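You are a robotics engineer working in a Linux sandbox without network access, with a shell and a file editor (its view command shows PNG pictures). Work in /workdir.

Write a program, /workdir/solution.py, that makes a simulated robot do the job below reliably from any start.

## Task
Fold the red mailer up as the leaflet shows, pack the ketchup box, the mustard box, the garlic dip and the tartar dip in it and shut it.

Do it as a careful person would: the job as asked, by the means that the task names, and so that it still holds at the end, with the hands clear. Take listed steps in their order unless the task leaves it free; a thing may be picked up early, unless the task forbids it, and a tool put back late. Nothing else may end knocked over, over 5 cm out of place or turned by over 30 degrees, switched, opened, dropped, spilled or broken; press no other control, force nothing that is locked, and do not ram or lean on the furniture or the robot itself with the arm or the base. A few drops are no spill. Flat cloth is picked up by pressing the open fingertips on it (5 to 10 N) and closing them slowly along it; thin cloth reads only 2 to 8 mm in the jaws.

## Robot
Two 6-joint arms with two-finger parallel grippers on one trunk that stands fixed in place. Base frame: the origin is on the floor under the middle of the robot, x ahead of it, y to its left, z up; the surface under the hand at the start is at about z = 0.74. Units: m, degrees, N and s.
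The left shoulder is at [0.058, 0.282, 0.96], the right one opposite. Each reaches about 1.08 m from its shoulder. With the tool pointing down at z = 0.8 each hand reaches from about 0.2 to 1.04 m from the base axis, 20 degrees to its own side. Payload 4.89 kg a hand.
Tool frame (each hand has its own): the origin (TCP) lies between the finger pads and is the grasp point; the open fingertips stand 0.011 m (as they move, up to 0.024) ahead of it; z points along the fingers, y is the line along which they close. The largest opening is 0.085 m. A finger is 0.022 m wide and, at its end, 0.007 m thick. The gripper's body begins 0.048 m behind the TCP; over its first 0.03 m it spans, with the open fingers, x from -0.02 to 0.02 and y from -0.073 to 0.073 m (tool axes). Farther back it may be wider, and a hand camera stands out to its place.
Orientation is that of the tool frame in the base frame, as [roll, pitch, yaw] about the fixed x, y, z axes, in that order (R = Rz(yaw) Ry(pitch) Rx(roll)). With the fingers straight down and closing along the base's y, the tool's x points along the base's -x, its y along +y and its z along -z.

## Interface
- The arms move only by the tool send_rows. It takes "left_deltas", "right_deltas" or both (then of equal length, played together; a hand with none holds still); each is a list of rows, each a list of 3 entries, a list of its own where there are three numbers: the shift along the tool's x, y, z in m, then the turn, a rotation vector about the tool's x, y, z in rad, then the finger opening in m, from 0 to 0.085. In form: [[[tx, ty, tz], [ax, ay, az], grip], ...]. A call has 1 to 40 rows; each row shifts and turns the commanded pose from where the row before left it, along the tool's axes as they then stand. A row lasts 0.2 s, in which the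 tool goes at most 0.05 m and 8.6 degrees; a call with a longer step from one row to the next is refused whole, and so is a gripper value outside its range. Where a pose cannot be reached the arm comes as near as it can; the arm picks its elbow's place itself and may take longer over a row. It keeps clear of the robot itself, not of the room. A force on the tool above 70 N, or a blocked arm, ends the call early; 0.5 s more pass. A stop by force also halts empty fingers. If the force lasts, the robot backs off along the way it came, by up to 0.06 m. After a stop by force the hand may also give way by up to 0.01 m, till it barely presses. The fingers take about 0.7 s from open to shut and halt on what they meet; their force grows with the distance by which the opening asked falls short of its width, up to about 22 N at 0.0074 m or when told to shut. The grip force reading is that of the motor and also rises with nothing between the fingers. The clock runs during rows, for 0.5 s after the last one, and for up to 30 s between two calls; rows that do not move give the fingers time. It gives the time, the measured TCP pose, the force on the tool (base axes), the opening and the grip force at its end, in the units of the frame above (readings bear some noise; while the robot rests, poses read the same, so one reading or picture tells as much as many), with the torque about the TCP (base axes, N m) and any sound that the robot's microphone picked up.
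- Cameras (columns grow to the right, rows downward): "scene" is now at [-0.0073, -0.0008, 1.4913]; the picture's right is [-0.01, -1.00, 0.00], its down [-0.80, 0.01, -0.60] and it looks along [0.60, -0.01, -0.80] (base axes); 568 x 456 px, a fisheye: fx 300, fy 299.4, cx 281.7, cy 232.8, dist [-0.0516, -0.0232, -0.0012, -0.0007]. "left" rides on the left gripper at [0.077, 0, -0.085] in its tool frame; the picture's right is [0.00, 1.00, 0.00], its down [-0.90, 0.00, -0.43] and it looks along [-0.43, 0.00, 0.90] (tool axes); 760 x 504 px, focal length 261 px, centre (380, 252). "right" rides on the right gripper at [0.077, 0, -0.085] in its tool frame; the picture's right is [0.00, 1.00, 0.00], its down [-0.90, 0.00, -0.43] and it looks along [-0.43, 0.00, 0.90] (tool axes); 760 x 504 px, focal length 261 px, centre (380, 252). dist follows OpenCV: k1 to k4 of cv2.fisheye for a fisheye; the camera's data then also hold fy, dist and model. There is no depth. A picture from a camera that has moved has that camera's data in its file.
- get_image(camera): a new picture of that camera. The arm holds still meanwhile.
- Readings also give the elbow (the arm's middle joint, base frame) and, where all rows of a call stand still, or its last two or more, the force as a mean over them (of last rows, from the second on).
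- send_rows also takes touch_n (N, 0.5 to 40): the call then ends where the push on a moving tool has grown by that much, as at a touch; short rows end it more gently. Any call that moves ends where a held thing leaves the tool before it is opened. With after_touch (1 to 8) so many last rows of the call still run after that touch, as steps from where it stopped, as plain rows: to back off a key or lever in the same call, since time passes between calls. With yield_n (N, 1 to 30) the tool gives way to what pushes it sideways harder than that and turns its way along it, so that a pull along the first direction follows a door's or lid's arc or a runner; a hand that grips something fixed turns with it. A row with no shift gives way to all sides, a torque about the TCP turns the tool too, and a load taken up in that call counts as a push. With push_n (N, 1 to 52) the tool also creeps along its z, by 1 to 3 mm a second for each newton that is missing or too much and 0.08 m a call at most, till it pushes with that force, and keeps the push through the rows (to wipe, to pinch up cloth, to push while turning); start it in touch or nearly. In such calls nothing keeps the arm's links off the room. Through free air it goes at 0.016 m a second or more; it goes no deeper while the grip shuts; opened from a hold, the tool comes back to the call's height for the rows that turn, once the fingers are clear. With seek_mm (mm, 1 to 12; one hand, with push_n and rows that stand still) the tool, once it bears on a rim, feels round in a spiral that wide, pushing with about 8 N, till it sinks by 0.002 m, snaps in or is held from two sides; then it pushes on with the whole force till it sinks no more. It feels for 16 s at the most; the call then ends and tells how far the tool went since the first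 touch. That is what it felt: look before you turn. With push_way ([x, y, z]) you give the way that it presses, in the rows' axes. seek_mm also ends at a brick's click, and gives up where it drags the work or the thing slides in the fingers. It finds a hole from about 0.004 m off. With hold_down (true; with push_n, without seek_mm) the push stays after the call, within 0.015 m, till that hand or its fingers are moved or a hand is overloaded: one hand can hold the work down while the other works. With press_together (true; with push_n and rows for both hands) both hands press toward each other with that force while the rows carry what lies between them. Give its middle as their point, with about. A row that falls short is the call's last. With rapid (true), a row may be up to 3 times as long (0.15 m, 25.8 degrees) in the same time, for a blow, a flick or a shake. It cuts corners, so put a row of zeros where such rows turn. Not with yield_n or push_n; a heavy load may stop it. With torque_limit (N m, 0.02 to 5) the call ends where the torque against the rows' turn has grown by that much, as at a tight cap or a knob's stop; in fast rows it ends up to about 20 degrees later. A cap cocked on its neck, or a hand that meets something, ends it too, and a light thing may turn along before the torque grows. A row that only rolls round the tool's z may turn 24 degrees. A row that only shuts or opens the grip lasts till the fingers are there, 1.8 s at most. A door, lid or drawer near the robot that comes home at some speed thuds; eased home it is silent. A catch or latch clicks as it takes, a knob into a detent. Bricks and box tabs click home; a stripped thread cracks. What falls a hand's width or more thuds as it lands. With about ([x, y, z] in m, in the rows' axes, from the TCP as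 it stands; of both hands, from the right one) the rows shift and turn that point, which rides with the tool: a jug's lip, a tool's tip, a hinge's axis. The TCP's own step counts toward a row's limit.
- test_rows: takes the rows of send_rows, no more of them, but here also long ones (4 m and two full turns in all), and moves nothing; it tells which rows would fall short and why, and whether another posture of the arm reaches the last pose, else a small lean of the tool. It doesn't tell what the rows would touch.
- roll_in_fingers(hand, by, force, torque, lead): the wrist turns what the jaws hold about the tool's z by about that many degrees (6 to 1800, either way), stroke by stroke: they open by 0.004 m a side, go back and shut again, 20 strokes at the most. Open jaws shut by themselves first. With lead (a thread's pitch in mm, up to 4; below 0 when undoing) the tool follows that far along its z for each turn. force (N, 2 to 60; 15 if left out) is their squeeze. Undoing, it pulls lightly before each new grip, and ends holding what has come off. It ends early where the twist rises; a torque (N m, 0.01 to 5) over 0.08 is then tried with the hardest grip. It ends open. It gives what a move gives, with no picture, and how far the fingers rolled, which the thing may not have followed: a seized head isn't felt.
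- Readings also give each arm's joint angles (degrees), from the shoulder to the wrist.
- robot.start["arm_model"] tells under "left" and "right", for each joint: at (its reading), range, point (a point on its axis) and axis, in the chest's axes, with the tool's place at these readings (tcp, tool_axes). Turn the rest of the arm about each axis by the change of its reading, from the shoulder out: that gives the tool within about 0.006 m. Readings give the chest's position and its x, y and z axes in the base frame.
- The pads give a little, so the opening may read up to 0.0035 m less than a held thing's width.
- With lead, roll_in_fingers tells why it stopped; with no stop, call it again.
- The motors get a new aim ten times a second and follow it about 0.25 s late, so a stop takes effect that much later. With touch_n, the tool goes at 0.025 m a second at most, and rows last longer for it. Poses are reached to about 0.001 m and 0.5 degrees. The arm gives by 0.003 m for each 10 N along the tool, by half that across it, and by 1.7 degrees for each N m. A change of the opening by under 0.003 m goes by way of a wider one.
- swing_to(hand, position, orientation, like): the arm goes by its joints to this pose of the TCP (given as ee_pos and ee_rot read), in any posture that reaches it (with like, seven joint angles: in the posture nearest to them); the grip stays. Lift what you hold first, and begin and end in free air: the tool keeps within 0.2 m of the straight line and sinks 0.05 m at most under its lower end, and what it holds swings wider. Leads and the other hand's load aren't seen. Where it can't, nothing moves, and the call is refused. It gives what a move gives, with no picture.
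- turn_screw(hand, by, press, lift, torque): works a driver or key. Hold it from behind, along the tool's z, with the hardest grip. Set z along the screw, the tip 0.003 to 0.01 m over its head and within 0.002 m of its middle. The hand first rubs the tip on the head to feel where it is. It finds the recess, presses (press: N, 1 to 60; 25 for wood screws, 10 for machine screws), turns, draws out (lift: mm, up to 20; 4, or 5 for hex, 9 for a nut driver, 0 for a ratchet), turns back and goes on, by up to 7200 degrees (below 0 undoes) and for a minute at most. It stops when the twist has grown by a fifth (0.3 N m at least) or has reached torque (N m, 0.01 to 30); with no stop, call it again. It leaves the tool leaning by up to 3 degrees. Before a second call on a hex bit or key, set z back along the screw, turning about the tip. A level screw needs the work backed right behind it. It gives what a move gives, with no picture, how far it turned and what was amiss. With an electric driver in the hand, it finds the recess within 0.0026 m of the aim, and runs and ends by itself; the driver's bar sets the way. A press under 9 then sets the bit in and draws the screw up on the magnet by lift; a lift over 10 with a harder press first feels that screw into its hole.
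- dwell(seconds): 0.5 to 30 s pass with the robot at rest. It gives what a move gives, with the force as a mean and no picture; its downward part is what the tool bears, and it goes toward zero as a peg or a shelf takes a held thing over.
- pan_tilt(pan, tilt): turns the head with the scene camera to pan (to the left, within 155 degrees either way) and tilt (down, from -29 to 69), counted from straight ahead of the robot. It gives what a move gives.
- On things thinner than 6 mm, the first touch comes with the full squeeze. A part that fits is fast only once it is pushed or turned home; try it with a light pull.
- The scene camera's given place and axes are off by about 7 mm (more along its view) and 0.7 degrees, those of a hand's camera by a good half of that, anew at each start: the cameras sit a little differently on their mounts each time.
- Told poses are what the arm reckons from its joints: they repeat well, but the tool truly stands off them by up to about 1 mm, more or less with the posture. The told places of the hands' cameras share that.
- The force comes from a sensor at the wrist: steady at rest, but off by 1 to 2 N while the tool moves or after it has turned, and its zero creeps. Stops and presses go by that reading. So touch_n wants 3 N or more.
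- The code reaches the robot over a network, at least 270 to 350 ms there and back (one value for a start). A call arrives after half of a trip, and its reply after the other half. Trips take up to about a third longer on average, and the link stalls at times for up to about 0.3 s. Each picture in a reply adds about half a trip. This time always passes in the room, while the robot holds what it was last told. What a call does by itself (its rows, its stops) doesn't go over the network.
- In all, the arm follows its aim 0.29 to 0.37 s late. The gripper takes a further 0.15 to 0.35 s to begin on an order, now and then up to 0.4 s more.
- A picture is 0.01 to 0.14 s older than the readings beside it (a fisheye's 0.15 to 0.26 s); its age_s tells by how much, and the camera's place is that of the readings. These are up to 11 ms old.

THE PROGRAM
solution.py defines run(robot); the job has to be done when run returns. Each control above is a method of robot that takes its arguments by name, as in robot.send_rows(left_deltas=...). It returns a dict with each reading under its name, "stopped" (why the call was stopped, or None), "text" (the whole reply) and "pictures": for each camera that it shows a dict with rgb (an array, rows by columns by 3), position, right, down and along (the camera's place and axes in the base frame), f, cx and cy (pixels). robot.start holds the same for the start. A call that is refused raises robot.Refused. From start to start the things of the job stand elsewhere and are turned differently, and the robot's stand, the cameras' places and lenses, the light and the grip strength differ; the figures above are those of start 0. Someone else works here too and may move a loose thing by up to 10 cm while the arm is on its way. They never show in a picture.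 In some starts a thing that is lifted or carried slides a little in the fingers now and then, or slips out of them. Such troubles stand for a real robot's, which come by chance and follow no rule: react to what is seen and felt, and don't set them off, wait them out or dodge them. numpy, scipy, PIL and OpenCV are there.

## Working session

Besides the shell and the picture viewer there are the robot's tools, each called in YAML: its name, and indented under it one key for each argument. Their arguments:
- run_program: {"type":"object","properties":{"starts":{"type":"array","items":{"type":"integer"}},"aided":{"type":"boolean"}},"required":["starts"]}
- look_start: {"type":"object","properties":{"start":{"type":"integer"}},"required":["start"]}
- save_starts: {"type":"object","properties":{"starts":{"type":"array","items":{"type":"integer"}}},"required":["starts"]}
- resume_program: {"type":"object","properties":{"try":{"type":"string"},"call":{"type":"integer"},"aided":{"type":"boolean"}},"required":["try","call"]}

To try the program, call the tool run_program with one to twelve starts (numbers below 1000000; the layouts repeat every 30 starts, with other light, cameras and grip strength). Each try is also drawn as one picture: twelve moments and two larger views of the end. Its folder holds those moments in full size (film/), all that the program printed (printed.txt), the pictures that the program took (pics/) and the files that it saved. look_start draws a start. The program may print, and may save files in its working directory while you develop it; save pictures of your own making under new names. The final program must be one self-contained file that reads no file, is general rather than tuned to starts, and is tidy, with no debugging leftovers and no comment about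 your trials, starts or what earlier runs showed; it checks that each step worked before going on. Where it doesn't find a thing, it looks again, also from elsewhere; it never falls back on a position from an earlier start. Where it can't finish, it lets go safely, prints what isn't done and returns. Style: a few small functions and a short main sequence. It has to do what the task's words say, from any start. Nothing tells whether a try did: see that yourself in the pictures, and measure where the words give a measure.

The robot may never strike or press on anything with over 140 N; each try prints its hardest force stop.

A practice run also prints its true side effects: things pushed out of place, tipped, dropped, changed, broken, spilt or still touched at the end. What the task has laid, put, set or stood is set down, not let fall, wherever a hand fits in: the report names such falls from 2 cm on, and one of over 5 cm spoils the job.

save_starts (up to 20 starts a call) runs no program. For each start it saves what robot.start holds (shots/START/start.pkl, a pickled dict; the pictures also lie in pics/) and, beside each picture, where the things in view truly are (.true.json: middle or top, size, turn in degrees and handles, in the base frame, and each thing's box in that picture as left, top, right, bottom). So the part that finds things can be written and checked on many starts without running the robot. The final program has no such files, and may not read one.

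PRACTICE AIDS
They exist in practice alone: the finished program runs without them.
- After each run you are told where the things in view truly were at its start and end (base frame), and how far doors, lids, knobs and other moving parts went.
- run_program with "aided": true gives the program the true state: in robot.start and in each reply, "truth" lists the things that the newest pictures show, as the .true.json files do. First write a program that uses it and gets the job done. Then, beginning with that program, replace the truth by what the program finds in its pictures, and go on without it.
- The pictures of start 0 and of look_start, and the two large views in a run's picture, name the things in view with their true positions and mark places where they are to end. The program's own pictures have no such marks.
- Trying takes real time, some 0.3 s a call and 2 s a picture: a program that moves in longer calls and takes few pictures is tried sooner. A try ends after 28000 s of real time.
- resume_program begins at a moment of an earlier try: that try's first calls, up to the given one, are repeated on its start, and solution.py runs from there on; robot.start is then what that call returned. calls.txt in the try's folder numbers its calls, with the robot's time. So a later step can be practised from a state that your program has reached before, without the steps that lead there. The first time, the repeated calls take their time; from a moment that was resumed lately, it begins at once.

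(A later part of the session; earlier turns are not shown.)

```bash
cd /workdir && ls && wc -l src/*.py dev/*.py && cat mk.sh && cat src/a_model.py src/b_see.py
```

```text
__pycache__
dev
dev_ok049
dry.py
dry2.py
dry3.py
lg.sh
mk.sh
mont.py
pics
rect.py
runs
shots
solution.py
src
start0
top.py
vt.py
  117 src/a_model.py
  130 src/b_see.py
  276 src/c_rig.py
  188 src/d_fold.py
  132 src/e_pack.py
   71 src/f_shut.py
   46 src/g_main.py
   69 dev/dbg.py
   26 dev/e1.py
   42 dev/e2.py
    4 dev/e3.py
   22 dev/e4.py
  121 dev/lib.py
  174 dev/st.py
   14 dev/t1.py
    7 dev/t2.py
    9 dev/t3.py
 1448 total
#!/bin/bash
cd /workdir; cat src/*.py "$@" > solution.py; python3 -m py_compile solution.py; date +%T
"""Folds the red mailer, packs the four sauces in it and shuts it.

Lengths are in mm and angles in degrees. Hand poses are given in the mailer's frame: its origin is on
the table under the middle of the mailer's floor, U points to the lid, V to the left and UP upward.
"""
import re
from dataclasses import dataclass, replace

import cv2
import numpy as np
from scipy.ndimage import map_coordinates
from scipy.spatial.transform import Rotation

U, V, UP = np.eye(3)
TABLE = 740.0
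HANDS = ('left', 'right')
OUT = {'left': V, 'right': -V}
OTHER = {'left': 'right', 'right': 'left'}


class Failed(Exception):
    """A step did not come out as it should."""


# ---------------------------------------------------------------- geometry

def sin(a):
    return np.sin(np.radians(a))


def cos(a):
    return np.cos(np.radians(a))


def wrap(a, period=360):
    return (a + period / 2) % period - period / 2


def unit(v):
    return np.asarray(v, float) / np.linalg.norm(v, axis=-1, keepdims=True)


def turn(axis, a):
    return cv2.Rodrigues(unit(axis) * np.radians(a))[0]


def axes(z, x):
    """Tool axes with the fingers along z and the camera on the side x."""
    z = unit(z)
    x = unit(x - z * (x @ z))
    return np.column_stack([x, np.cross(z, x), z])


def leaning(toward, a, camera):
    """Tool axes with the fingers down and the wrist leaning by a toward a level direction."""
    return turn(np.cross(UP, toward), a) @ axes(-UP, camera)


# ---------------------------------------------------------------- shapes of the things

class Shape:
    """Flat convex panels joined by creases. A state holds x, y, z, yaw and the angle of each crease."""

    def __init__(self, panels, thickness, colour, ground=None, stride=8):
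        self.panels, self.half = panels, thickness / 2
        self.colour, self.ground, self.stride = colour, ground, stride

    def place(self, state):
        """Each panel's corners in the base frame, and the step from there to either of its faces."""
        frames = {None: (turn(UP, state['yaw']), np.array([state['x'], state['y'], state['z'] + self.half]))}
        placed = []
        for name, (parent, hinge, outline) in self.panels.items():
            R, t = frames[parent]
            if parent:
                fold = turn(np.cross(hinge, UP), state[name])
                R, t = R @ fold, t + R @ (hinge - fold @ hinge)
            frames[name] = R, t
            placed.append((np.array(outline) @ R[:, :2].T + t, R[:, 2] * self.half))
        return placed

    def rim(self, state, gap=6):
        """Points along all the panels' edges, with each one's direction and step to the faces."""
        parts = []
        for (corners, step), (_, _, outline) in zip(self.place(state), self.panels.values()):
            lengths = np.linalg.norm(np.roll(outline, -1, 0) - outline, axis=1)
            marks = np.r_[0, np.cumsum(lengths)]
            share, edge = np.modf(np.interp(np.arange(gap / 2, marks[-1], gap), marks, np.arange(len(marks))))
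            along = (np.roll(corners, -1, 0) - corners)[edge.astype(int)]
            parts.append((corners[edge.astype(int)] + along * share[:, None], unit(along), step + 0 * along))
        return [np.vstack(p) for p in zip(*parts)]


def mailer_panels():
    """Each panel of the flat blank: the panel it hangs on, where its crease lies, and its outline."""
    def mirrored(*half):
        return list(half) + [(u, -v) for u, v in reversed(half)]

    panels = {'floor': (None, None, mirrored((-66.5, 108.3), (66.5, 108.3))),
              'front': ('floor', U * -66.5, mirrored((-136, 105), (-66.5, 105))),
              'back': ('floor', U * 66.5, mirrored((66.5, 105), (135.3, 105))),
              'lid': ('back', U * 135.3, mirrored((135.3, 97), (264.9, 97))),
              'flap': ('lid', U * 264.9, mirrored((264.9, 92), (306, 92), (321.5, 86), (327.3, 70)))}
    ear = [(69.5, 105), (69.5, 167), (118, 167), (131, 143), (133.5, 105)]
    for h in HANDS:
        for name, parent, hinge, outline in (
                ('front ear', 'front', 105, [(-u, v) for u, v in ear]),
                ('back ear', 'back', 105, ear),
                ('wing', 'lid', 97, [(258, 97), (237, 156.5), (192, 156.5), (166, 140), (147, 120), (138, 97)]),
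                ('outer', 'floor', 108.3, [(-68, 108.3), (-68, 177.3), (68, 177.3), (68, 108.3)]),
                ('top', f'{h} outer', 177.3, [(-66, 177.3), (-64, 184), (64, 184), (66, 177.3)]),
                ('inner', f'{h} top', 184, [(-64, 184), (-62, 251.5), (62, 251.5), (64, 184)])):
            panels[f'{h} {name}'] = (parent, OUT[h] * hinge, [(u, v * OUT[h][1]) for u, v in outline])
    return panels


MAILER = Shape(mailer_panels(), 3, 'red', ground='wood', stride=16)
CREASES = list(MAILER.panels)[1:]


# ---------------------------------------------------------------- seeing

# Bounds of log(red / green) and log(green / blue), counted from those of the table top.
COLOURS = {'wood': [(-0.12, -0.14), (0.2, 0.3)], 'red': [(0.28, -0.6), (9, 0.3)],
           'yellow': [(-0.3, 0.35), (0.4, 9)], 'green': [(-9, -0.05), (-0.4, 9)],
           'blue': [(-9, -9), (-0.3, -0.55)]}


class View:
    """A picture with its camera. mounts holds how far each camera sits off its told place."""

    def __init__(self, name, picture, mounts):
        self.name, self.camera, self.mounts = name, picture, mounts
        self.centre = np.array(picture['position']) * 1000
        self.axes = np.column_stack([picture[k] for k in ('right', 'down', 'along')])
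        rgb = cv2.GaussianBlur(np.float32(picture['rgb']), (0, 0), 0.8) + 6
        chroma = np.log(rgb[..., :2] / rgb[..., 1:])
        woody = (abs(chroma - (0.2, 0.38)) < 0.2).all(-1) & (rgb[..., 1] > 60)
        chroma -= np.median(chroma[woody], 0) if woody.mean() > 0.02 else (0.2, 0.3)
        chroma[(rgb[..., 0] > 255) & (rgb[..., 1] > np.maximum(215, rgb[..., 2] + 18))] = 0  # overexposed wood
        self.colour = {k: np.minimum(chroma - low, high - chroma).min(-1) for k, (low, high) in COLOURS.items()}
        self.votes = {k: np.float32(c > 0) - (self.colour['wood'] > 0) for k, c in self.colour.items()}

    def project(self, points, state=None):
        mount = np.array([(state or {}).get((self.name, i), self.mounts.get((self.name, i), 0.0)) for i in range(6)])
        seen = ((points - self.centre) @ self.axes - mount[:3]) @ cv2.Rodrigues(np.radians(mount[3:]))[0]
        c = self.camera
        flat = seen[..., :2] / np.maximum(seen[..., 2:], 10)
        if 'dist' in c:
            r = np.linalg.norm(flat, axis=-1, keepdims=True) + 1e-9
            flat *= np.arctan(r) * np.polyval([*c['dist'][::-1], 1], np.arctan(r) ** 2) / r
        return flat * (c['f'], c.get('fy', c['f'])) + (c['cx'], c['cy'])

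    def silhouette(self, shape, state):
        mask = np.zeros(self.colour['red'].shape, np.uint8)
        for corners, step in shape.place(state):
            pixels = self.project(np.vstack([corners + step, corners - step]), state)
            cv2.fillConvexPoly(mask, cv2.convexHull(np.int32(pixels.round())), 1)
        return mask

    def contour(self, shape, state):
        """The rim's points that lie on the silhouette: their numbers, faces, pixels and outward normals."""
        points, along, step = shape.rim(state)
        pixels = self.project(points, state)
        normal = unit((self.project(points + along, state) - pixels + 1e-9)[:, ::-1] * (1, -1))
        index = np.tile(np.arange(len(points)), 2)
        normal = np.vstack([normal, -normal])
        face = np.sign(((self.project(points + step, state) - pixels)[index] * normal).sum(1))[:, None]
        pixels = self.project(points[index] + face * step[index], state)
        beyond = pixels[:, None] + normal[:, None] * np.array([[1.5], [3], [5]])
        clear = (sample(self.silhouette(shape, state), beyond, 1) == 0).all(1)
        return index[clear], face[clear], pixels[clear], normal[clear]

    def edge_offsets(self, shape, pixels, normal, reach):
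        """How far along its normal each point is from the nearest edge of the shape's colour."""
        s = np.arange(-reach, reach + 3.1, 0.5)
        line = pixels[:, None] + normal[:, None] * s[:, None]
        inside = sample(self.colour[shape.colour], line, np.nan)
        before, after = inside[:, :-6], inside[:, 1:-5]
        edge = (before > 0) & (after <= 0)
        if shape.ground:
            edge &= sample(self.colour[shape.ground], line[:, 6:], -1) > 0
        offsets = np.where(edge, s[:-6] + 0.5 * before / np.maximum(before - after, 1e-9), np.inf)
        return offsets[np.arange(len(offsets)), abs(offsets).argmin(1)]


def sample(image, pixels, outside):
    return map_coordinates(image, [pixels[..., 1], pixels[..., 0]], order=1, cval=outside)


def fit(shape, views, state, slack, reaches=(14, 10, 7, 5, 3, 3)):
    """Moves the values named in slack, each by about so much at most, till the outline lies on the edges seen."""
    keys, sigma = list(slack), np.array(list(slack.values()), float)
    start = np.array([state.get(k, 0.0) for k in keys])
    change = np.zeros(len(keys))

    def moved(by):
        return {**state, **dict(zip(keys, start + sigma * by))}

    def outward(trial, contours):
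        points, _, step = shape.rim(trial)
        return np.concatenate([(view.project(points[i] + face * step[i], trial) * normal).sum(1)
                               for view, (i, face, _, normal) in zip(views, contours)])

    for reach in reaches:
        contours = [view.contour(shape, moved(change)) for view in views]
        offsets = np.concatenate([v.edge_offsets(shape, *c[2:], reach) for v, c in zip(views, contours)])
        found = np.isfinite(offsets)
        now = outward(moved(change), contours)
        slopes = np.array([outward(moved(change + d), contours) - now for d in np.eye(len(keys)) / 100])[:, found] * 100
        update = np.zeros(len(keys))
        for _ in range(4):
            weighted = slopes / (1 + ((offsets[found] - update @ slopes) / (reach / 4)) ** 2)
            update = np.linalg.solve(weighted @ slopes.T + np.eye(len(keys)), weighted @ offsets[found] - change)
        change += update
    return moved(change)


def agreement(shape, views, state):
    """The share of the outline in plain sight that has an edge right on it."""
    hits = in_sight = 0
    for view in views:
        _, _, pixels, normal = view.contour(shape, state)
        hit = np.isfinite(view.edge_offsets(shape, pixels, normal, 2.5))
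        plain = np.maximum(view.colour[shape.colour], view.colour[shape.ground]) if shape.ground else 1 + 0 * view.colour['red']
        hits += hit.sum()
        in_sight += (hit | (np.minimum(*[sample(plain, pixels + d * normal, -1) for d in (-3, 3)]) > 0)).sum()
    return hits / (in_sight + 5)


def overlap(shape, views, state):
    """Pixels of the shape's colour within its silhouette, less those of bare table."""
    return sum(cv2.sumElems(view.votes[shape.colour] * view.silhouette(shape, state))[0] for view in views)


def search(shape, views, state, span, yaws):
    """The best of the turns, each at the place within span where the most of the shape shows its colour."""
    home = {**state, 'x': 0, 'y': 0, 'yaw': 0}
    points = np.vstack([0.88 * corners + 0.12 * corners.mean(0) + step for corners, step in shape.place(home)])
    steps = np.arange(-span, span + 1, shape.stride)
    spots = np.array([(state['x'] + a, state['y'] + b, 0) for a in steps for b in steps])
    votes = [cv2.GaussianBlur(view.votes[shape.colour], (0, 0), 2) for view in views]
    best = []
    for yaw in yaws:
        placed = spots[:, None] + points @ turn(UP, yaw).T
        x, y, _ = spots[sum(sample(v, view.project(placed), 0).sum(1) for view, v in zip(views, votes)).argmax()]
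        best.append({**state, 'x': x, 'y': y, 'yaw': wrap(yaw)})
    return max(best, key=lambda trial: overlap(shape, views, trial))
```

```bash
cd /workdir && cat src/c_rig.py
```

```text
# ---------------------------------------------------------------- moving

@dataclass
class Tip:
    """A hand's pose: the point between its fingertips, its axes, its opening and whether it squeezes."""
    p: np.ndarray
    R: np.ndarray
    w: float = 0
    squeeze: bool = False

    def __add__(self, shift):
        return replace(self, p=np.add(self.p, shift))

    def back(self, by):
        return self + self.R[:, 2] * -by

    def lead(self):
        """How far the fingertips stand ahead of the TCP."""
        return np.sqrt(57.5 ** 2 - (self.w / 2 - 5.7) ** 2) - 33.5


def rotation_between(a, b):
    return Rotation.from_matrix(a.R.T @ b.R).as_rotvec()


def blend(a, b, t):
    return Tip(a.p + (b.p - a.p) * t, a.R @ cv2.Rodrigues(rotation_between(a, b) * t)[0], a.w + (b.w - a.w) * t, b.squeeze)


def row(a, b):
    opening = 0.0 if b.squeeze else float(np.clip(b.w, 0, 85)) / 1000
    return [(a.R.T @ (b.p - a.p) / 1000).tolist(), rotation_between(a, b).tolist(), opening]


class Rig:
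    """The robot, with what it knows of the mailer. aim holds the commanded TCP poses in the base frame."""

    def __init__(self, robot):
        self.robot, self.reply, self.mounts, self.clicks = robot, robot.start, {}, 0
        self.mailer = {'x': 0, 'y': 0, 'z': TABLE, 'yaw': 0, **dict.fromkeys(CREASES, 0)}
        self.aim = {h: self.tcp(h) for h in HANDS}

    def learn(self, state):
        self.mailer = {k: state[k] for k in self.mailer}
        self.mounts.update({k: value for k, value in state.items() if k not in self.mailer})

    def frame(self):
        return turn(UP, self.mailer['yaw']), np.array([self.mailer['x'], self.mailer['y'], TABLE])

    def to_base(self, tip):
        R, origin = self.frame()
        return replace(tip, p=origin + R @ tip.p, R=R @ tip.R).back(tip.lead())

    def to_mailer(self, tcp):
        R, origin = self.frame()
        return replace(tcp, p=R.T @ (tcp.p - origin), R=R.T @ tcp.R).back(-tcp.lead())

    def tcp(self, h):
        R = Rotation.from_euler('xyz', self.reply[f'{h}_ee_rot'], degrees=True).as_matrix()
        return Tip(np.array(self.reply[f'{h}_ee_pos']) * 1000, R, min(self.reply[f'{h}_width'] * 1000, 85))

    def at(self, h):
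        return self.to_mailer(self.aim[h])

    def measured(self, h):
        return self.to_mailer(self.tcp(h))

    def force(self, h):
        return self.frame()[0].T @ self.reply[f'{h}_contact_force']

    def view(self, camera):
        return View(camera, self.robot.get_image(camera=camera)['pictures'][camera], self.mounts)

    def move(self, paths, speed=200, spin=40, touch=None):
        """Takes each hand through its poses, all in step. Tells whether a touch of that force ended it."""
        paths = {h: [path] if isinstance(path, Tip) else path for h, path in paths.items()}
        last, poses = self.aim, []
        for i in range(max(map(len, paths.values()))):
            goal = {h: self.to_base(path[min(i, len(path) - 1)]) for h, path in paths.items()}
            seconds = max(max(np.linalg.norm(goal[h].p - last[h].p) / speed, abs(goal[h].w - last[h].w) / 100,
                              np.degrees(np.linalg.norm(rotation_between(last[h], goal[h]))) / spin) for h in goal)
            n = int(seconds / 0.2 - 1e-6) + 1
            poses += [{h: blend(last[h], goal[h], (k + 1) / n) for h in goal} for k in range(n)]
            last = goal
        return self.send(poses, **({'touch_n': touch} if touch else {}))

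    def send(self, poses, **options):
        for _ in range(20):
            part = [self.aim] + poses[:40]
            rows = {f'{h}_deltas': [row(a[h], b[h]) for a, b in zip(part, part[1:])] for h in poses[0]}
            self.reply = self.robot.send_rows(**rows, **options)
            self.clicks += self.reply['text'].count('click')
            stop = self.reply['stopped'] or ('out of reach' in self.reply['text'] and 'out of reach')
            if stop:
                self.aim = {h: replace(self.tcp(h), w=a.w, squeeze=a.squeeze) for h, a in {**self.aim, **part[-1]}.items()}
                if 'as was asked' in stop:
                    return True
                # Card that slides off a pushing finger also counts as a held thing leaving.
                if 'held thing left' not in stop or any(a.squeeze for a in self.aim.values()):
                    raise Failed(stop)
                poses = poses[int(re.search(r'row (\d+)', stop + ' row 1')[1]) - 1:]
            else:
                self.aim, poses = {**self.aim, **part[-1]}, poses[40:]
            if not poses:
                return False
        raise Failed('the move keeps stopping')

    def grip(self, hands, w, squeeze=False):
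        """Sets the opening with the arms at rest. A squeeze has to find something about w wide."""
        self.send([{h: replace(self.aim[h], w=w, squeeze=squeeze) for h in hands}])
        if squeeze and not all(map(self.holds, hands)):
            raise Failed('the grip missed')

    def holds(self, h):
        w = self.aim[h].w
        return self.aim[h].squeeze and max(w - 5, 1) < self.tcp(h).w < w + 4


# ---------------------------------------------------------------- keeping track of the mailer

DOWN = axes(-UP, -U)
POSE_SLACK = {'x': 10, 'y': 10, 'yaw': 3}


def mount_slack(cameras):
    return {(c, i): size * (2 if c == 'scene' else 1) for c in cameras for i, size in enumerate((4, 4, 5, 0.4, 0.4, 0.4))}


def read_mailer(views, state, expected):
    """The mailer's state in these views, after a step that should have brought some creases to the expected angles."""
    guess = {**state, **expected}
    slack = {**POSE_SLACK, **{k: 15 if k in expected else 4 for k in CREASES if guess[k] or k in expected}}
    fits = [fit(MAILER, views, guess, slack)]
    for span in (0, 130):
        if agreement(MAILER, views, fits[-1]) > 0.85:
            break
        if span:
            guess = search(MAILER, views, guess, span, guess['yaw'] + np.arange(-40, 41, 5))
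        trial = max(({**guess, **{k: state[k] + t * (a - state[k]) for k, a in expected.items()}}
                     for t in np.linspace(1.2, 0, 13)), key=lambda s: overlap(MAILER, views, s))
        for k in [k for k in CREASES if k in slack] * 2:
            trial[k] += max(range(-60, 61, 6), key=lambda d: overlap(MAILER, views, {**trial, k: trial[k] + d}) - 4 * abs(d))
        fits.append(fit(MAILER, views, trial, slack))
    return max(fits, key=lambda s: agreement(MAILER, views, s))


def look(rig, expected=None):
    """Raises both hands beside the mailer and measures its place and its creases."""
    for height, spread in ((200, 170), (290, 150)):
        corners = np.vstack([c for c, _ in MAILER.place({**rig.mailer, **(expected or {}), 'x': 0, 'y': 0, 'yaw': 0})])
        middle = (corners[:, 0].min() + corners[:, 0].max()) / 2
        rig.move({h: Tip(U * max(middle - 55, -40) + OUT[h] * spread + UP * height, DOWN, rig.aim[h].w) for h in HANDS})
        views = [rig.view(h) for h in HANDS]
        state = read_mailer(views, rig.mailer, expected or {})
        if agreement(MAILER, views, state) > 0.6:
            rig.mailer = state
            return views
    raise Failed('the mailer cannot be made out')


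def confirm(rig, h):
    """A last glance from a hand that is about to touch: the mailer has to be where it was."""
    view = rig.view(h)
    state = fit(MAILER, [view], rig.mailer, POSE_SLACK, (14, 7, 4))
    if agreement(MAILER, [view], state) < 0.45 or max(abs(state[k] - rig.mailer[k]) for k in POSE_SLACK) > 5:
        raise Failed('the mailer has been moved')
    return view


def survey(rig):
    """Finds the flat blank anywhere on the table, and gives the views of all three cameras."""
    rig.mailer.update(x=0, y=0, yaw=0)
    for x, y, pan in ((480, 100, 12), (560, 220, 30), (420, -50, -10)):
        rig.move({h: [rig.at(h) + UP * max(0, 300 - rig.at(h).p[2]), Tip(OUT[h] * 230 + (x, y, 300), DOWN, 85)] for h in HANDS})
        rig.robot.pan_tilt(pan=pan, tilt=55)
        views = [rig.view(c) for c in ('scene', *HANDS)]
        state = search(MAILER, views[:1], {**rig.mailer, 'x': 550, 'y': y}, 400, np.arange(0, 360, 6))
        state = fit(MAILER, views[:1], state, {'x': 30, 'y': 30, 'yaw': 10})
        state = fit(MAILER, views, state, {**POSE_SLACK, **mount_slack(v.name for v in views)}, (20, 14, 10, 7, 5, 3))
        if agreement(MAILER, views, state) > 0.7:
            rig.learn(state)
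            return views
    raise Failed('the flat mailer is not in sight')


def calibrate(rig):
    """Learns how the cameras sit, from views of the flat blank with the wrists turned three ways."""
    views = []
    for camera in (-V, V, -U):
        rig.move({h: [Tip(U * 30 + OUT[h] * 150 + UP * 200, R, 85) for R in (DOWN, axes(-UP, camera))] for h in HANDS})
        views += [rig.view(h) for h in HANDS]
    views.append(rig.view('scene'))
    state = fit(MAILER, views, rig.mailer, {**POSE_SLACK, **mount_slack(v.name for v in views)}, (20, 14, 10, 7, 5, 3, 2, 2))
    if agreement(MAILER, views, state) < 0.85:
        raise Failed('the views of the blank disagree')
    rig.learn(state)


# ---------------------------------------------------------------- laying the blank out

BALANCE = U * 70
CELL = 5
GROUND = np.stack(np.meshgrid(np.arange(0, 1200, CELL), np.arange(-700, 900, CELL), TABLE, indexing='ij'), -1)[:, :, 0]


def table_room(views, blank):
    """For each cell of GROUND, how far the bare table, or the blank on it, reaches to every side."""
    bare = np.zeros(GROUND.shape[:2], np.uint8)
    front = 0
    for view in views:
        pixels = view.project(GROUND)
        card = cv2.dilate(sample(view.silhouette(MAILER, blank), pixels, 0), np.ones((3, 3)))
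        bare |= card | (sample(view.colour['wood'], pixels, -1) > 0)
        # The floor may have the table's colour, but the table's front edge shows as a step all across.
        light = np.log(np.dstack([sample(c, pixels, np.nan) for c in cv2.split(np.float32(view.camera['rgb']) + 6)]))
        light[cv2.dilate(card, np.ones((7, 7))) > 0] = np.nan
        stepped = (abs(light[2:] - light[:-2]).max(-1) > 0.2).sum(1) * CELL > 400
        front = max([front, *np.flatnonzero(stepped & (GROUND[1:-1, 0, 0] < blank['x'])) + 1])
    bare[:front + 1] = 0
    bare = cv2.medianBlur(bare, 5)
    return CELL * (cv2.distanceTransform(bare, cv2.DIST_L2, 3) - cv2.distanceTransform(1 - bare, cv2.DIST_L2, 3))


def work_place(views, blank):
    """Where the blank, lid away from the robot, has bare table all round it and on its way there."""
    room = table_room(views, blank)
    rim = MAILER.rim({**blank, 'x': 0, 'y': 0, 'yaw': 0}, 25)[0] - BALANCE
    start = np.array([blank['x'], blank['y'], 0]) + turn(UP, blank['yaw']) @ BALANCE

    def crowding(points, margin):
        return np.max(margin - map_coordinates(room, ((points - GROUND[0, 0])[:, :2] / CELL).T, order=1), initial=0)

    def cost(place):
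        way = np.vstack([start + t * (place + BALANCE - start) + rim @ turn(UP, blank['yaw'] * (1 - t)).T
                         for t in np.linspace(0.2, 1, 9)])
        fingers = place + np.array([(-160, -22, 0), (385, 0, 0), (0, 280, 0), (0, -280, 0), (130, -260, 0)])
        return crowding(way[way[:, 0] > place[0] - 100], 25) + 2 * crowding(fingers, 30) + np.linalg.norm(place - (440, 240, 0)) / 10

    return min((np.array([x, y, 0]) for x in range(440, 571, 10) for y in range(150, 361, 10)), key=cost)


def slide_blank(rig, goal, yaw):
    """Cages the blank between shut fingertips in two opposite inside corners and slides its BALANCE to the goal."""
    by = wrap(yaw - rig.mailer['yaw'])
    halfway = turn(UP, yaw - by / 2)
    side = max((U * u + V * v for u in (1, -1) for v in (1, -1)), key=lambda s: halfway @ (s * (75, 175, 0)) @ (1, 2.7, 0))
    R = axes(-UP, min((U, V, -U, -V), key=lambda camera: halfway @ camera @ U))
    corner = (68.7, 167.7, 0) + abs(R @ (11, 6, 0))
    sides = {'left': side, 'right': -side}
    cage = {h: Tip(corner * sides[h] - UP * 0.7, R) for h in HANDS}
    rig.move({h: [cage[h] + sides[h] * 11 + UP * z for z in (120, 14)] for h in HANDS})
    confirm(rig, 'scene')
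    rig.move({h: cage[h] + sides[h] * 11 for h in HANDS}, speed=25)
    rig.move(cage, speed=30)
    frame, origin = rig.frame()
    shift = frame.T @ (goal - origin) * (1, 1, 0) - BALANCE
    rig.move({h: [Tip(BALANCE + shift * t + turn(UP, by * t) @ (cage[h].p - BALANCE), turn(UP, by * t) @ R)
                  for t in np.linspace(0, 1, 16)] for h in HANDS}, speed=80, spin=25)
    rig.move({h: [rig.at(h) + turn(UP, by) @ sides[h] * 6 + UP * z for z in (2, 120)] for h in HANDS})
    x, y, _ = goal - turn(UP, yaw) @ BALANCE
    rig.mailer.update(x=x, y=y, yaw=yaw)


def lay_out(rig):
    """Brings the flat blank to its work place."""
    views = survey(rig)
    place, yaw = work_place(views, rig.mailer), rig.mailer['yaw']
    frame, origin = rig.frame()
    start = origin + frame @ BALANCE
    for t in np.linspace(0, 1, int(abs(yaw) / 75) + 2)[1:]:
        slide_blank(rig, start + t * (place + BALANCE - start), yaw * (1 - t))
    calibrate(rig)
    if np.hypot(rig.mailer['x'] - place[0], rig.mailer['y'] - place[1]) > 20 or abs(rig.mailer['yaw']) > 8:
        raise Failed('the blank did not follow the fingers')
```

```bash
cd /workdir && cat src/d_fold.py
```

```text
# ---------------------------------------------------------------- folding the walls

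def hold(rig, h, tip, force=36):
    """Pins the card at that pose with shut fingers; the arm is a spring of about 3 N a mm."""
    rig.move({h: [tip + UP * 100, tip + UP * 14]})
    confirm(rig, OTHER[h])
    rig.move({h: tip + UP * (-force / 3)}, speed=25)


def let_go(rig, *hands):
    rig.move({h: rig.at(h) + UP * max(30, 115 - rig.at(h).p[2]) for h in hands})


def on_face(point, normal, R):
    """Shut fingers whose side lies against a panel at that point."""
    return Tip(point + normal * (1.5 + abs(normal @ R[:, :2]) @ (11, 4.4)), R)


def raised(out, a):
    return out * cos(a) + UP * sin(a)


def lift_edge(rig, h, hinge, out, length, camera, bite, to=90):
    """Presses a fingertip on the cut edge of a flat panel and takes it up by friction."""
    R = leaning(out, -1, camera)

    def at(r, z):
        return Tip(hinge + out * (r + 11) + UP * (z + 0.2), R)

    rig.move({h: [at(length + 7, 100), at(length + 6, 12)]})
    rig.move({h: at(length + 6, 5)}, speed=25)
    idle = rig.force(h)
    rig.move({h: at(length + 6, -2.5)}, speed=25)
    z, r = rig.measured(h).p[2] - 0.8, length - bite / 3.2
    for _ in range(4):
        rig.move({h: at(r, z)}, speed=15)
        lacking = bite - (rig.force(h) - idle) @ out
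        if lacking < 1.5 or r < length - 9:
            break
        r -= lacking / 2.8
    angles = np.r_[2, 5:30:5, 30:to + 1:10]
    radii = r - np.interp(angles, (10, 30, 60), (0, 1.2, 2))
    rig.move({h: [at(r * cos(a) + 1.5 * sin(a), 1.5 + r * sin(a) - 1.5 * cos(a)) for a, r in zip(angles, radii)]}, speed=50)
    rig.move({h: [at(10, length + 20), at(70, length + 20)]})


def overfold(rig, h, hinge, out, R, start, to):
    """Pushes a wall far past upright, so that it springs back to about upright."""
    def at(a):
        return on_face(hinge + UP * 1.5 + raised(out, a) * 55, raised(out, a - 90), R)

    rig.move({h: [at(a) for a in np.linspace(start, 130, 11)]}, speed=100)
    rig.move({h: [at(a) for a in np.linspace(140, to, 4)]}, speed=50)
    rig.move({h: [at(a) for a in np.linspace(to - 10, 65, 8)]}, speed=100)


def lift_flap(rig):
    """Bends the tuck flap up, which lets a finger under the lid."""
    hold(rig, 'right', Tip(U * 160 + UP * 6.5, leaning(unit((-2, -1, 0)), 35, -V)), 30)
    lift_edge(rig, 'left', U * 264.9, U, 62.5, -U, bite=13, to=100)
    let_go(rig, *HANDS)


def fold_back(rig):
    """Hooks the lid up under its flap, then pushes the back wall over from behind."""
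    def hook(a):
        r = np.interp(a, (3.5, 8, 12, 18, 25, 90), (227, 222, 216, 212, 210, 206))
        return Tip((77.5, 80, -8.5) + raised(U, a) * r, leaning(V, 50, -U))

    hold(rig, 'right', Tip(np.array([-30, -10, 6.5]), leaning(unit((-2, -1, 0)), 35, -V)), 28)
    if rig.mailer['back'] < 20:
        rig.move({'left': [hook(3.5) + (-60, 130, 130), hook(3.5) + (0, 35, 30)]})
        rig.move({'left': [hook(3.5) + V * 35] + [hook(a) for a in (3.5, 8, 12, 18, *range(25, 111, 5))]}, speed=100)
        rig.move({'left': [hook(110) + (0, 30, 30), hook(110) + (100, 130, 30)]})
    R = leaning(U, 5, V)
    rig.move({'left': [Tip(np.array(p), R) for p in ((280, 230, 100), (290, 50, 25))]})
    overfold(rig, 'left', U * 66.5 + V * 50, U, leaning(U, 40, V), 25, 168)
    rig.move({'left': [Tip(np.array(p), R) for p in ((250, 50, 100), (230, 230, 200))], 'right': rig.at('right') + (0, 0, 40)})


def hold_for_front(rig):
    hold(rig, 'left', Tip(np.array([20, 20, 4.2]), leaning(V, 35, -U)), 38)


def lift_front(rig):
    hold_for_front(rig)
    lift_edge(rig, 'right', U * -66.5 - V * 22, -U, 69, -U, bite=13)
    let_go(rig, *HANDS)


def fold_front(rig):
    hold_for_front(rig)
    rig.move({'right': [Tip(np.array([-150, -60, z]), DOWN) for z in (110, 35)]})
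    overfold(rig, 'right', U * -66.5 - V * 60, -U, leaning(-U, 10, -U), 40, 170)
    let_go(rig, *HANDS)


def hold_floor(rig, h):
    hold(rig, h, Tip(OUT[h] * 50 + UP * 4.9, leaning(OUT[h], 10, OUT[h])))


def fold_ears(rig, h):
    """Sweeps the two ears on a hand's side far in, so that they spring back to about square."""
    out = OUT[h]

    def at(end, a):
        R = turn(np.cross(end, UP), 15) @ leaning(out, np.interp(a, (50, 110), (50, 25)), -U)
        return on_face(end * 66.5 + out * 105 + UP * 15 + (out * cos(a) - end * sin(a)) * 43, end * cos(a) + out * sin(a), R)

    hold_floor(rig, OTHER[h])
    for name, end in (('front', -U), ('back', U)):
        if rig.mailer[f'{h} {name} ear'] < 65:
            first = Tip(end * 130 + out * 148 + UP * 15, at(end, 0).R)
            rig.move({h: [first + (out * 60 + UP * 80 - end * 130), first + (out * 60 + UP * 40), first + out * 40, first]
                      + [at(end, a) for a in range(0, 91, 15)]}, speed=150)
            rig.move({h: [at(end, a) for a in range(105, 166, 15)]}, speed=100)
            rig.move({h: [at(end, a) for a in (145, 125, 100, 75)] + [at(end, 75) + (out * 30 + UP * 70)]})
    let_go(rig, *HANDS)


def lift_inner(rig, h):
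    hold_floor(rig, OTHER[h])
    lift_edge(rig, h, OUT[h] * 184, OUT[h], 67, OUT[h], bite=10)
    let_go(rig, *HANDS)


def raise_outer(rig, h):
    """Grips the inner wall upright and carries the outer wall up by it."""
    out = OUT[h]

    def at(v, z, w):
        return Tip(out * v + UP * z, DOWN, w)

    hold_floor(rig, OTHER[h])
    rig.move({h: [at(212, 90, 70), at(212, 24, 70), at(190, 40, 60), at(184, 48, 20), at(184, 48, 0)]}, speed=150)
    rig.move({h: [at(108.3, 42, 0) + raised(out, a) * 75.7 for a in range(10, 81, 10)]}, speed=70)
    rig.grip([h], 20)
    rig.move({h: [at(160, 135, 65), at(200, 150, 65)]}, speed=80)
    let_go(rig, OTHER[h])


def steady_end_walls(rig, h):
    """Presses a side's two ears down between the jaws, which draws the front and back walls upright."""
    def at(z, w):
        return Tip(OUT[h] * 109 + UP * z, axes(-UP, OUT[h]), w)

    rig.move({h: [at(130, 85), at(82, 85)]})
    confirm(rig, OTHER[h])
    rig.move({h: [at(75, 85), at(74, 75), at(70, 55), at(65, 40), at(61, 32), at(58, 32)]}, speed=10)


def roll_side(rig, h):
    """Creases the inner wall over the ears, forks both walls upright and presses the tabs into their slots."""
    out, other = OUT[h], OTHER[h]

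    def thumb(v, z):
        return Tip(out * v + UP * z + raised(out, -25) * 5, leaning(out, 25, -U))

    def fork(v, z, lean, w):
        return Tip(out * v + UP * z - raised(out, -lean) * w / 2, leaning(out, lean, -U), w)

    def pinch(v, z, w):
        return Tip(U * 5 + out * v + UP * z, leaning(-U, 22, -U), w)

    if rig.mailer[f'{other} outer'] > 80:
        hold_floor(rig, other)
    else:
        steady_end_walls(rig, other)
    rig.move({h: [thumb(*p) for p in ((260, 110), (230, 50), (180, 58), (150, 78), (125, 86), (108, 88))]}, speed=150)
    rig.move({h: [thumb(*p) for p in ((103, 87), (99, 84.5), (95, 80.5), (92, 75), (90.5, 67))]}, speed=25)
    rig.move({h: [thumb(92, 80), thumb(110, 100), thumb(200, 110)]}, speed=150)
    rig.move({h: [fork(*p, 45, 60) for p in ((250, 80), (230, 38), (190, 38), (160, 46), (130, 52), (111.5, 55))]}, speed=100)
    rig.move({h: [fork(111, 55, 20, 55), fork(110, 50, 0, 50), fork(110, 32, 0, 50)]}, speed=40, spin=30)
    rig.move({other: [rig.at(other) + UP * 120, rig.at(other) + (UP * 140 - out * 120)]}, speed=120)
    rig.move({h: [pinch(86, 30, 50), pinch(92, 22, 36), pinch(99, 20, 22), pinch(104, 20, 10)]}, speed=20, spin=20)
    rig.grip([h], 0)
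    rig.grip([h], 6)
    clicks = rig.clicks
    for z in (8, 4, 1, -2, -4, -6, -8):
        rig.move({h: pinch(104, z, 6)}, speed=20)
        if rig.clicks >= clicks + 2:
            break
    rig.move({h: pinch(104, 13, 6)}, speed=30)
    w = 40 if rig.clicks > clicks else 65
    rig.grip([h], w)
    rig.move({h: pinch(104, 115, w)}, speed=80)
```

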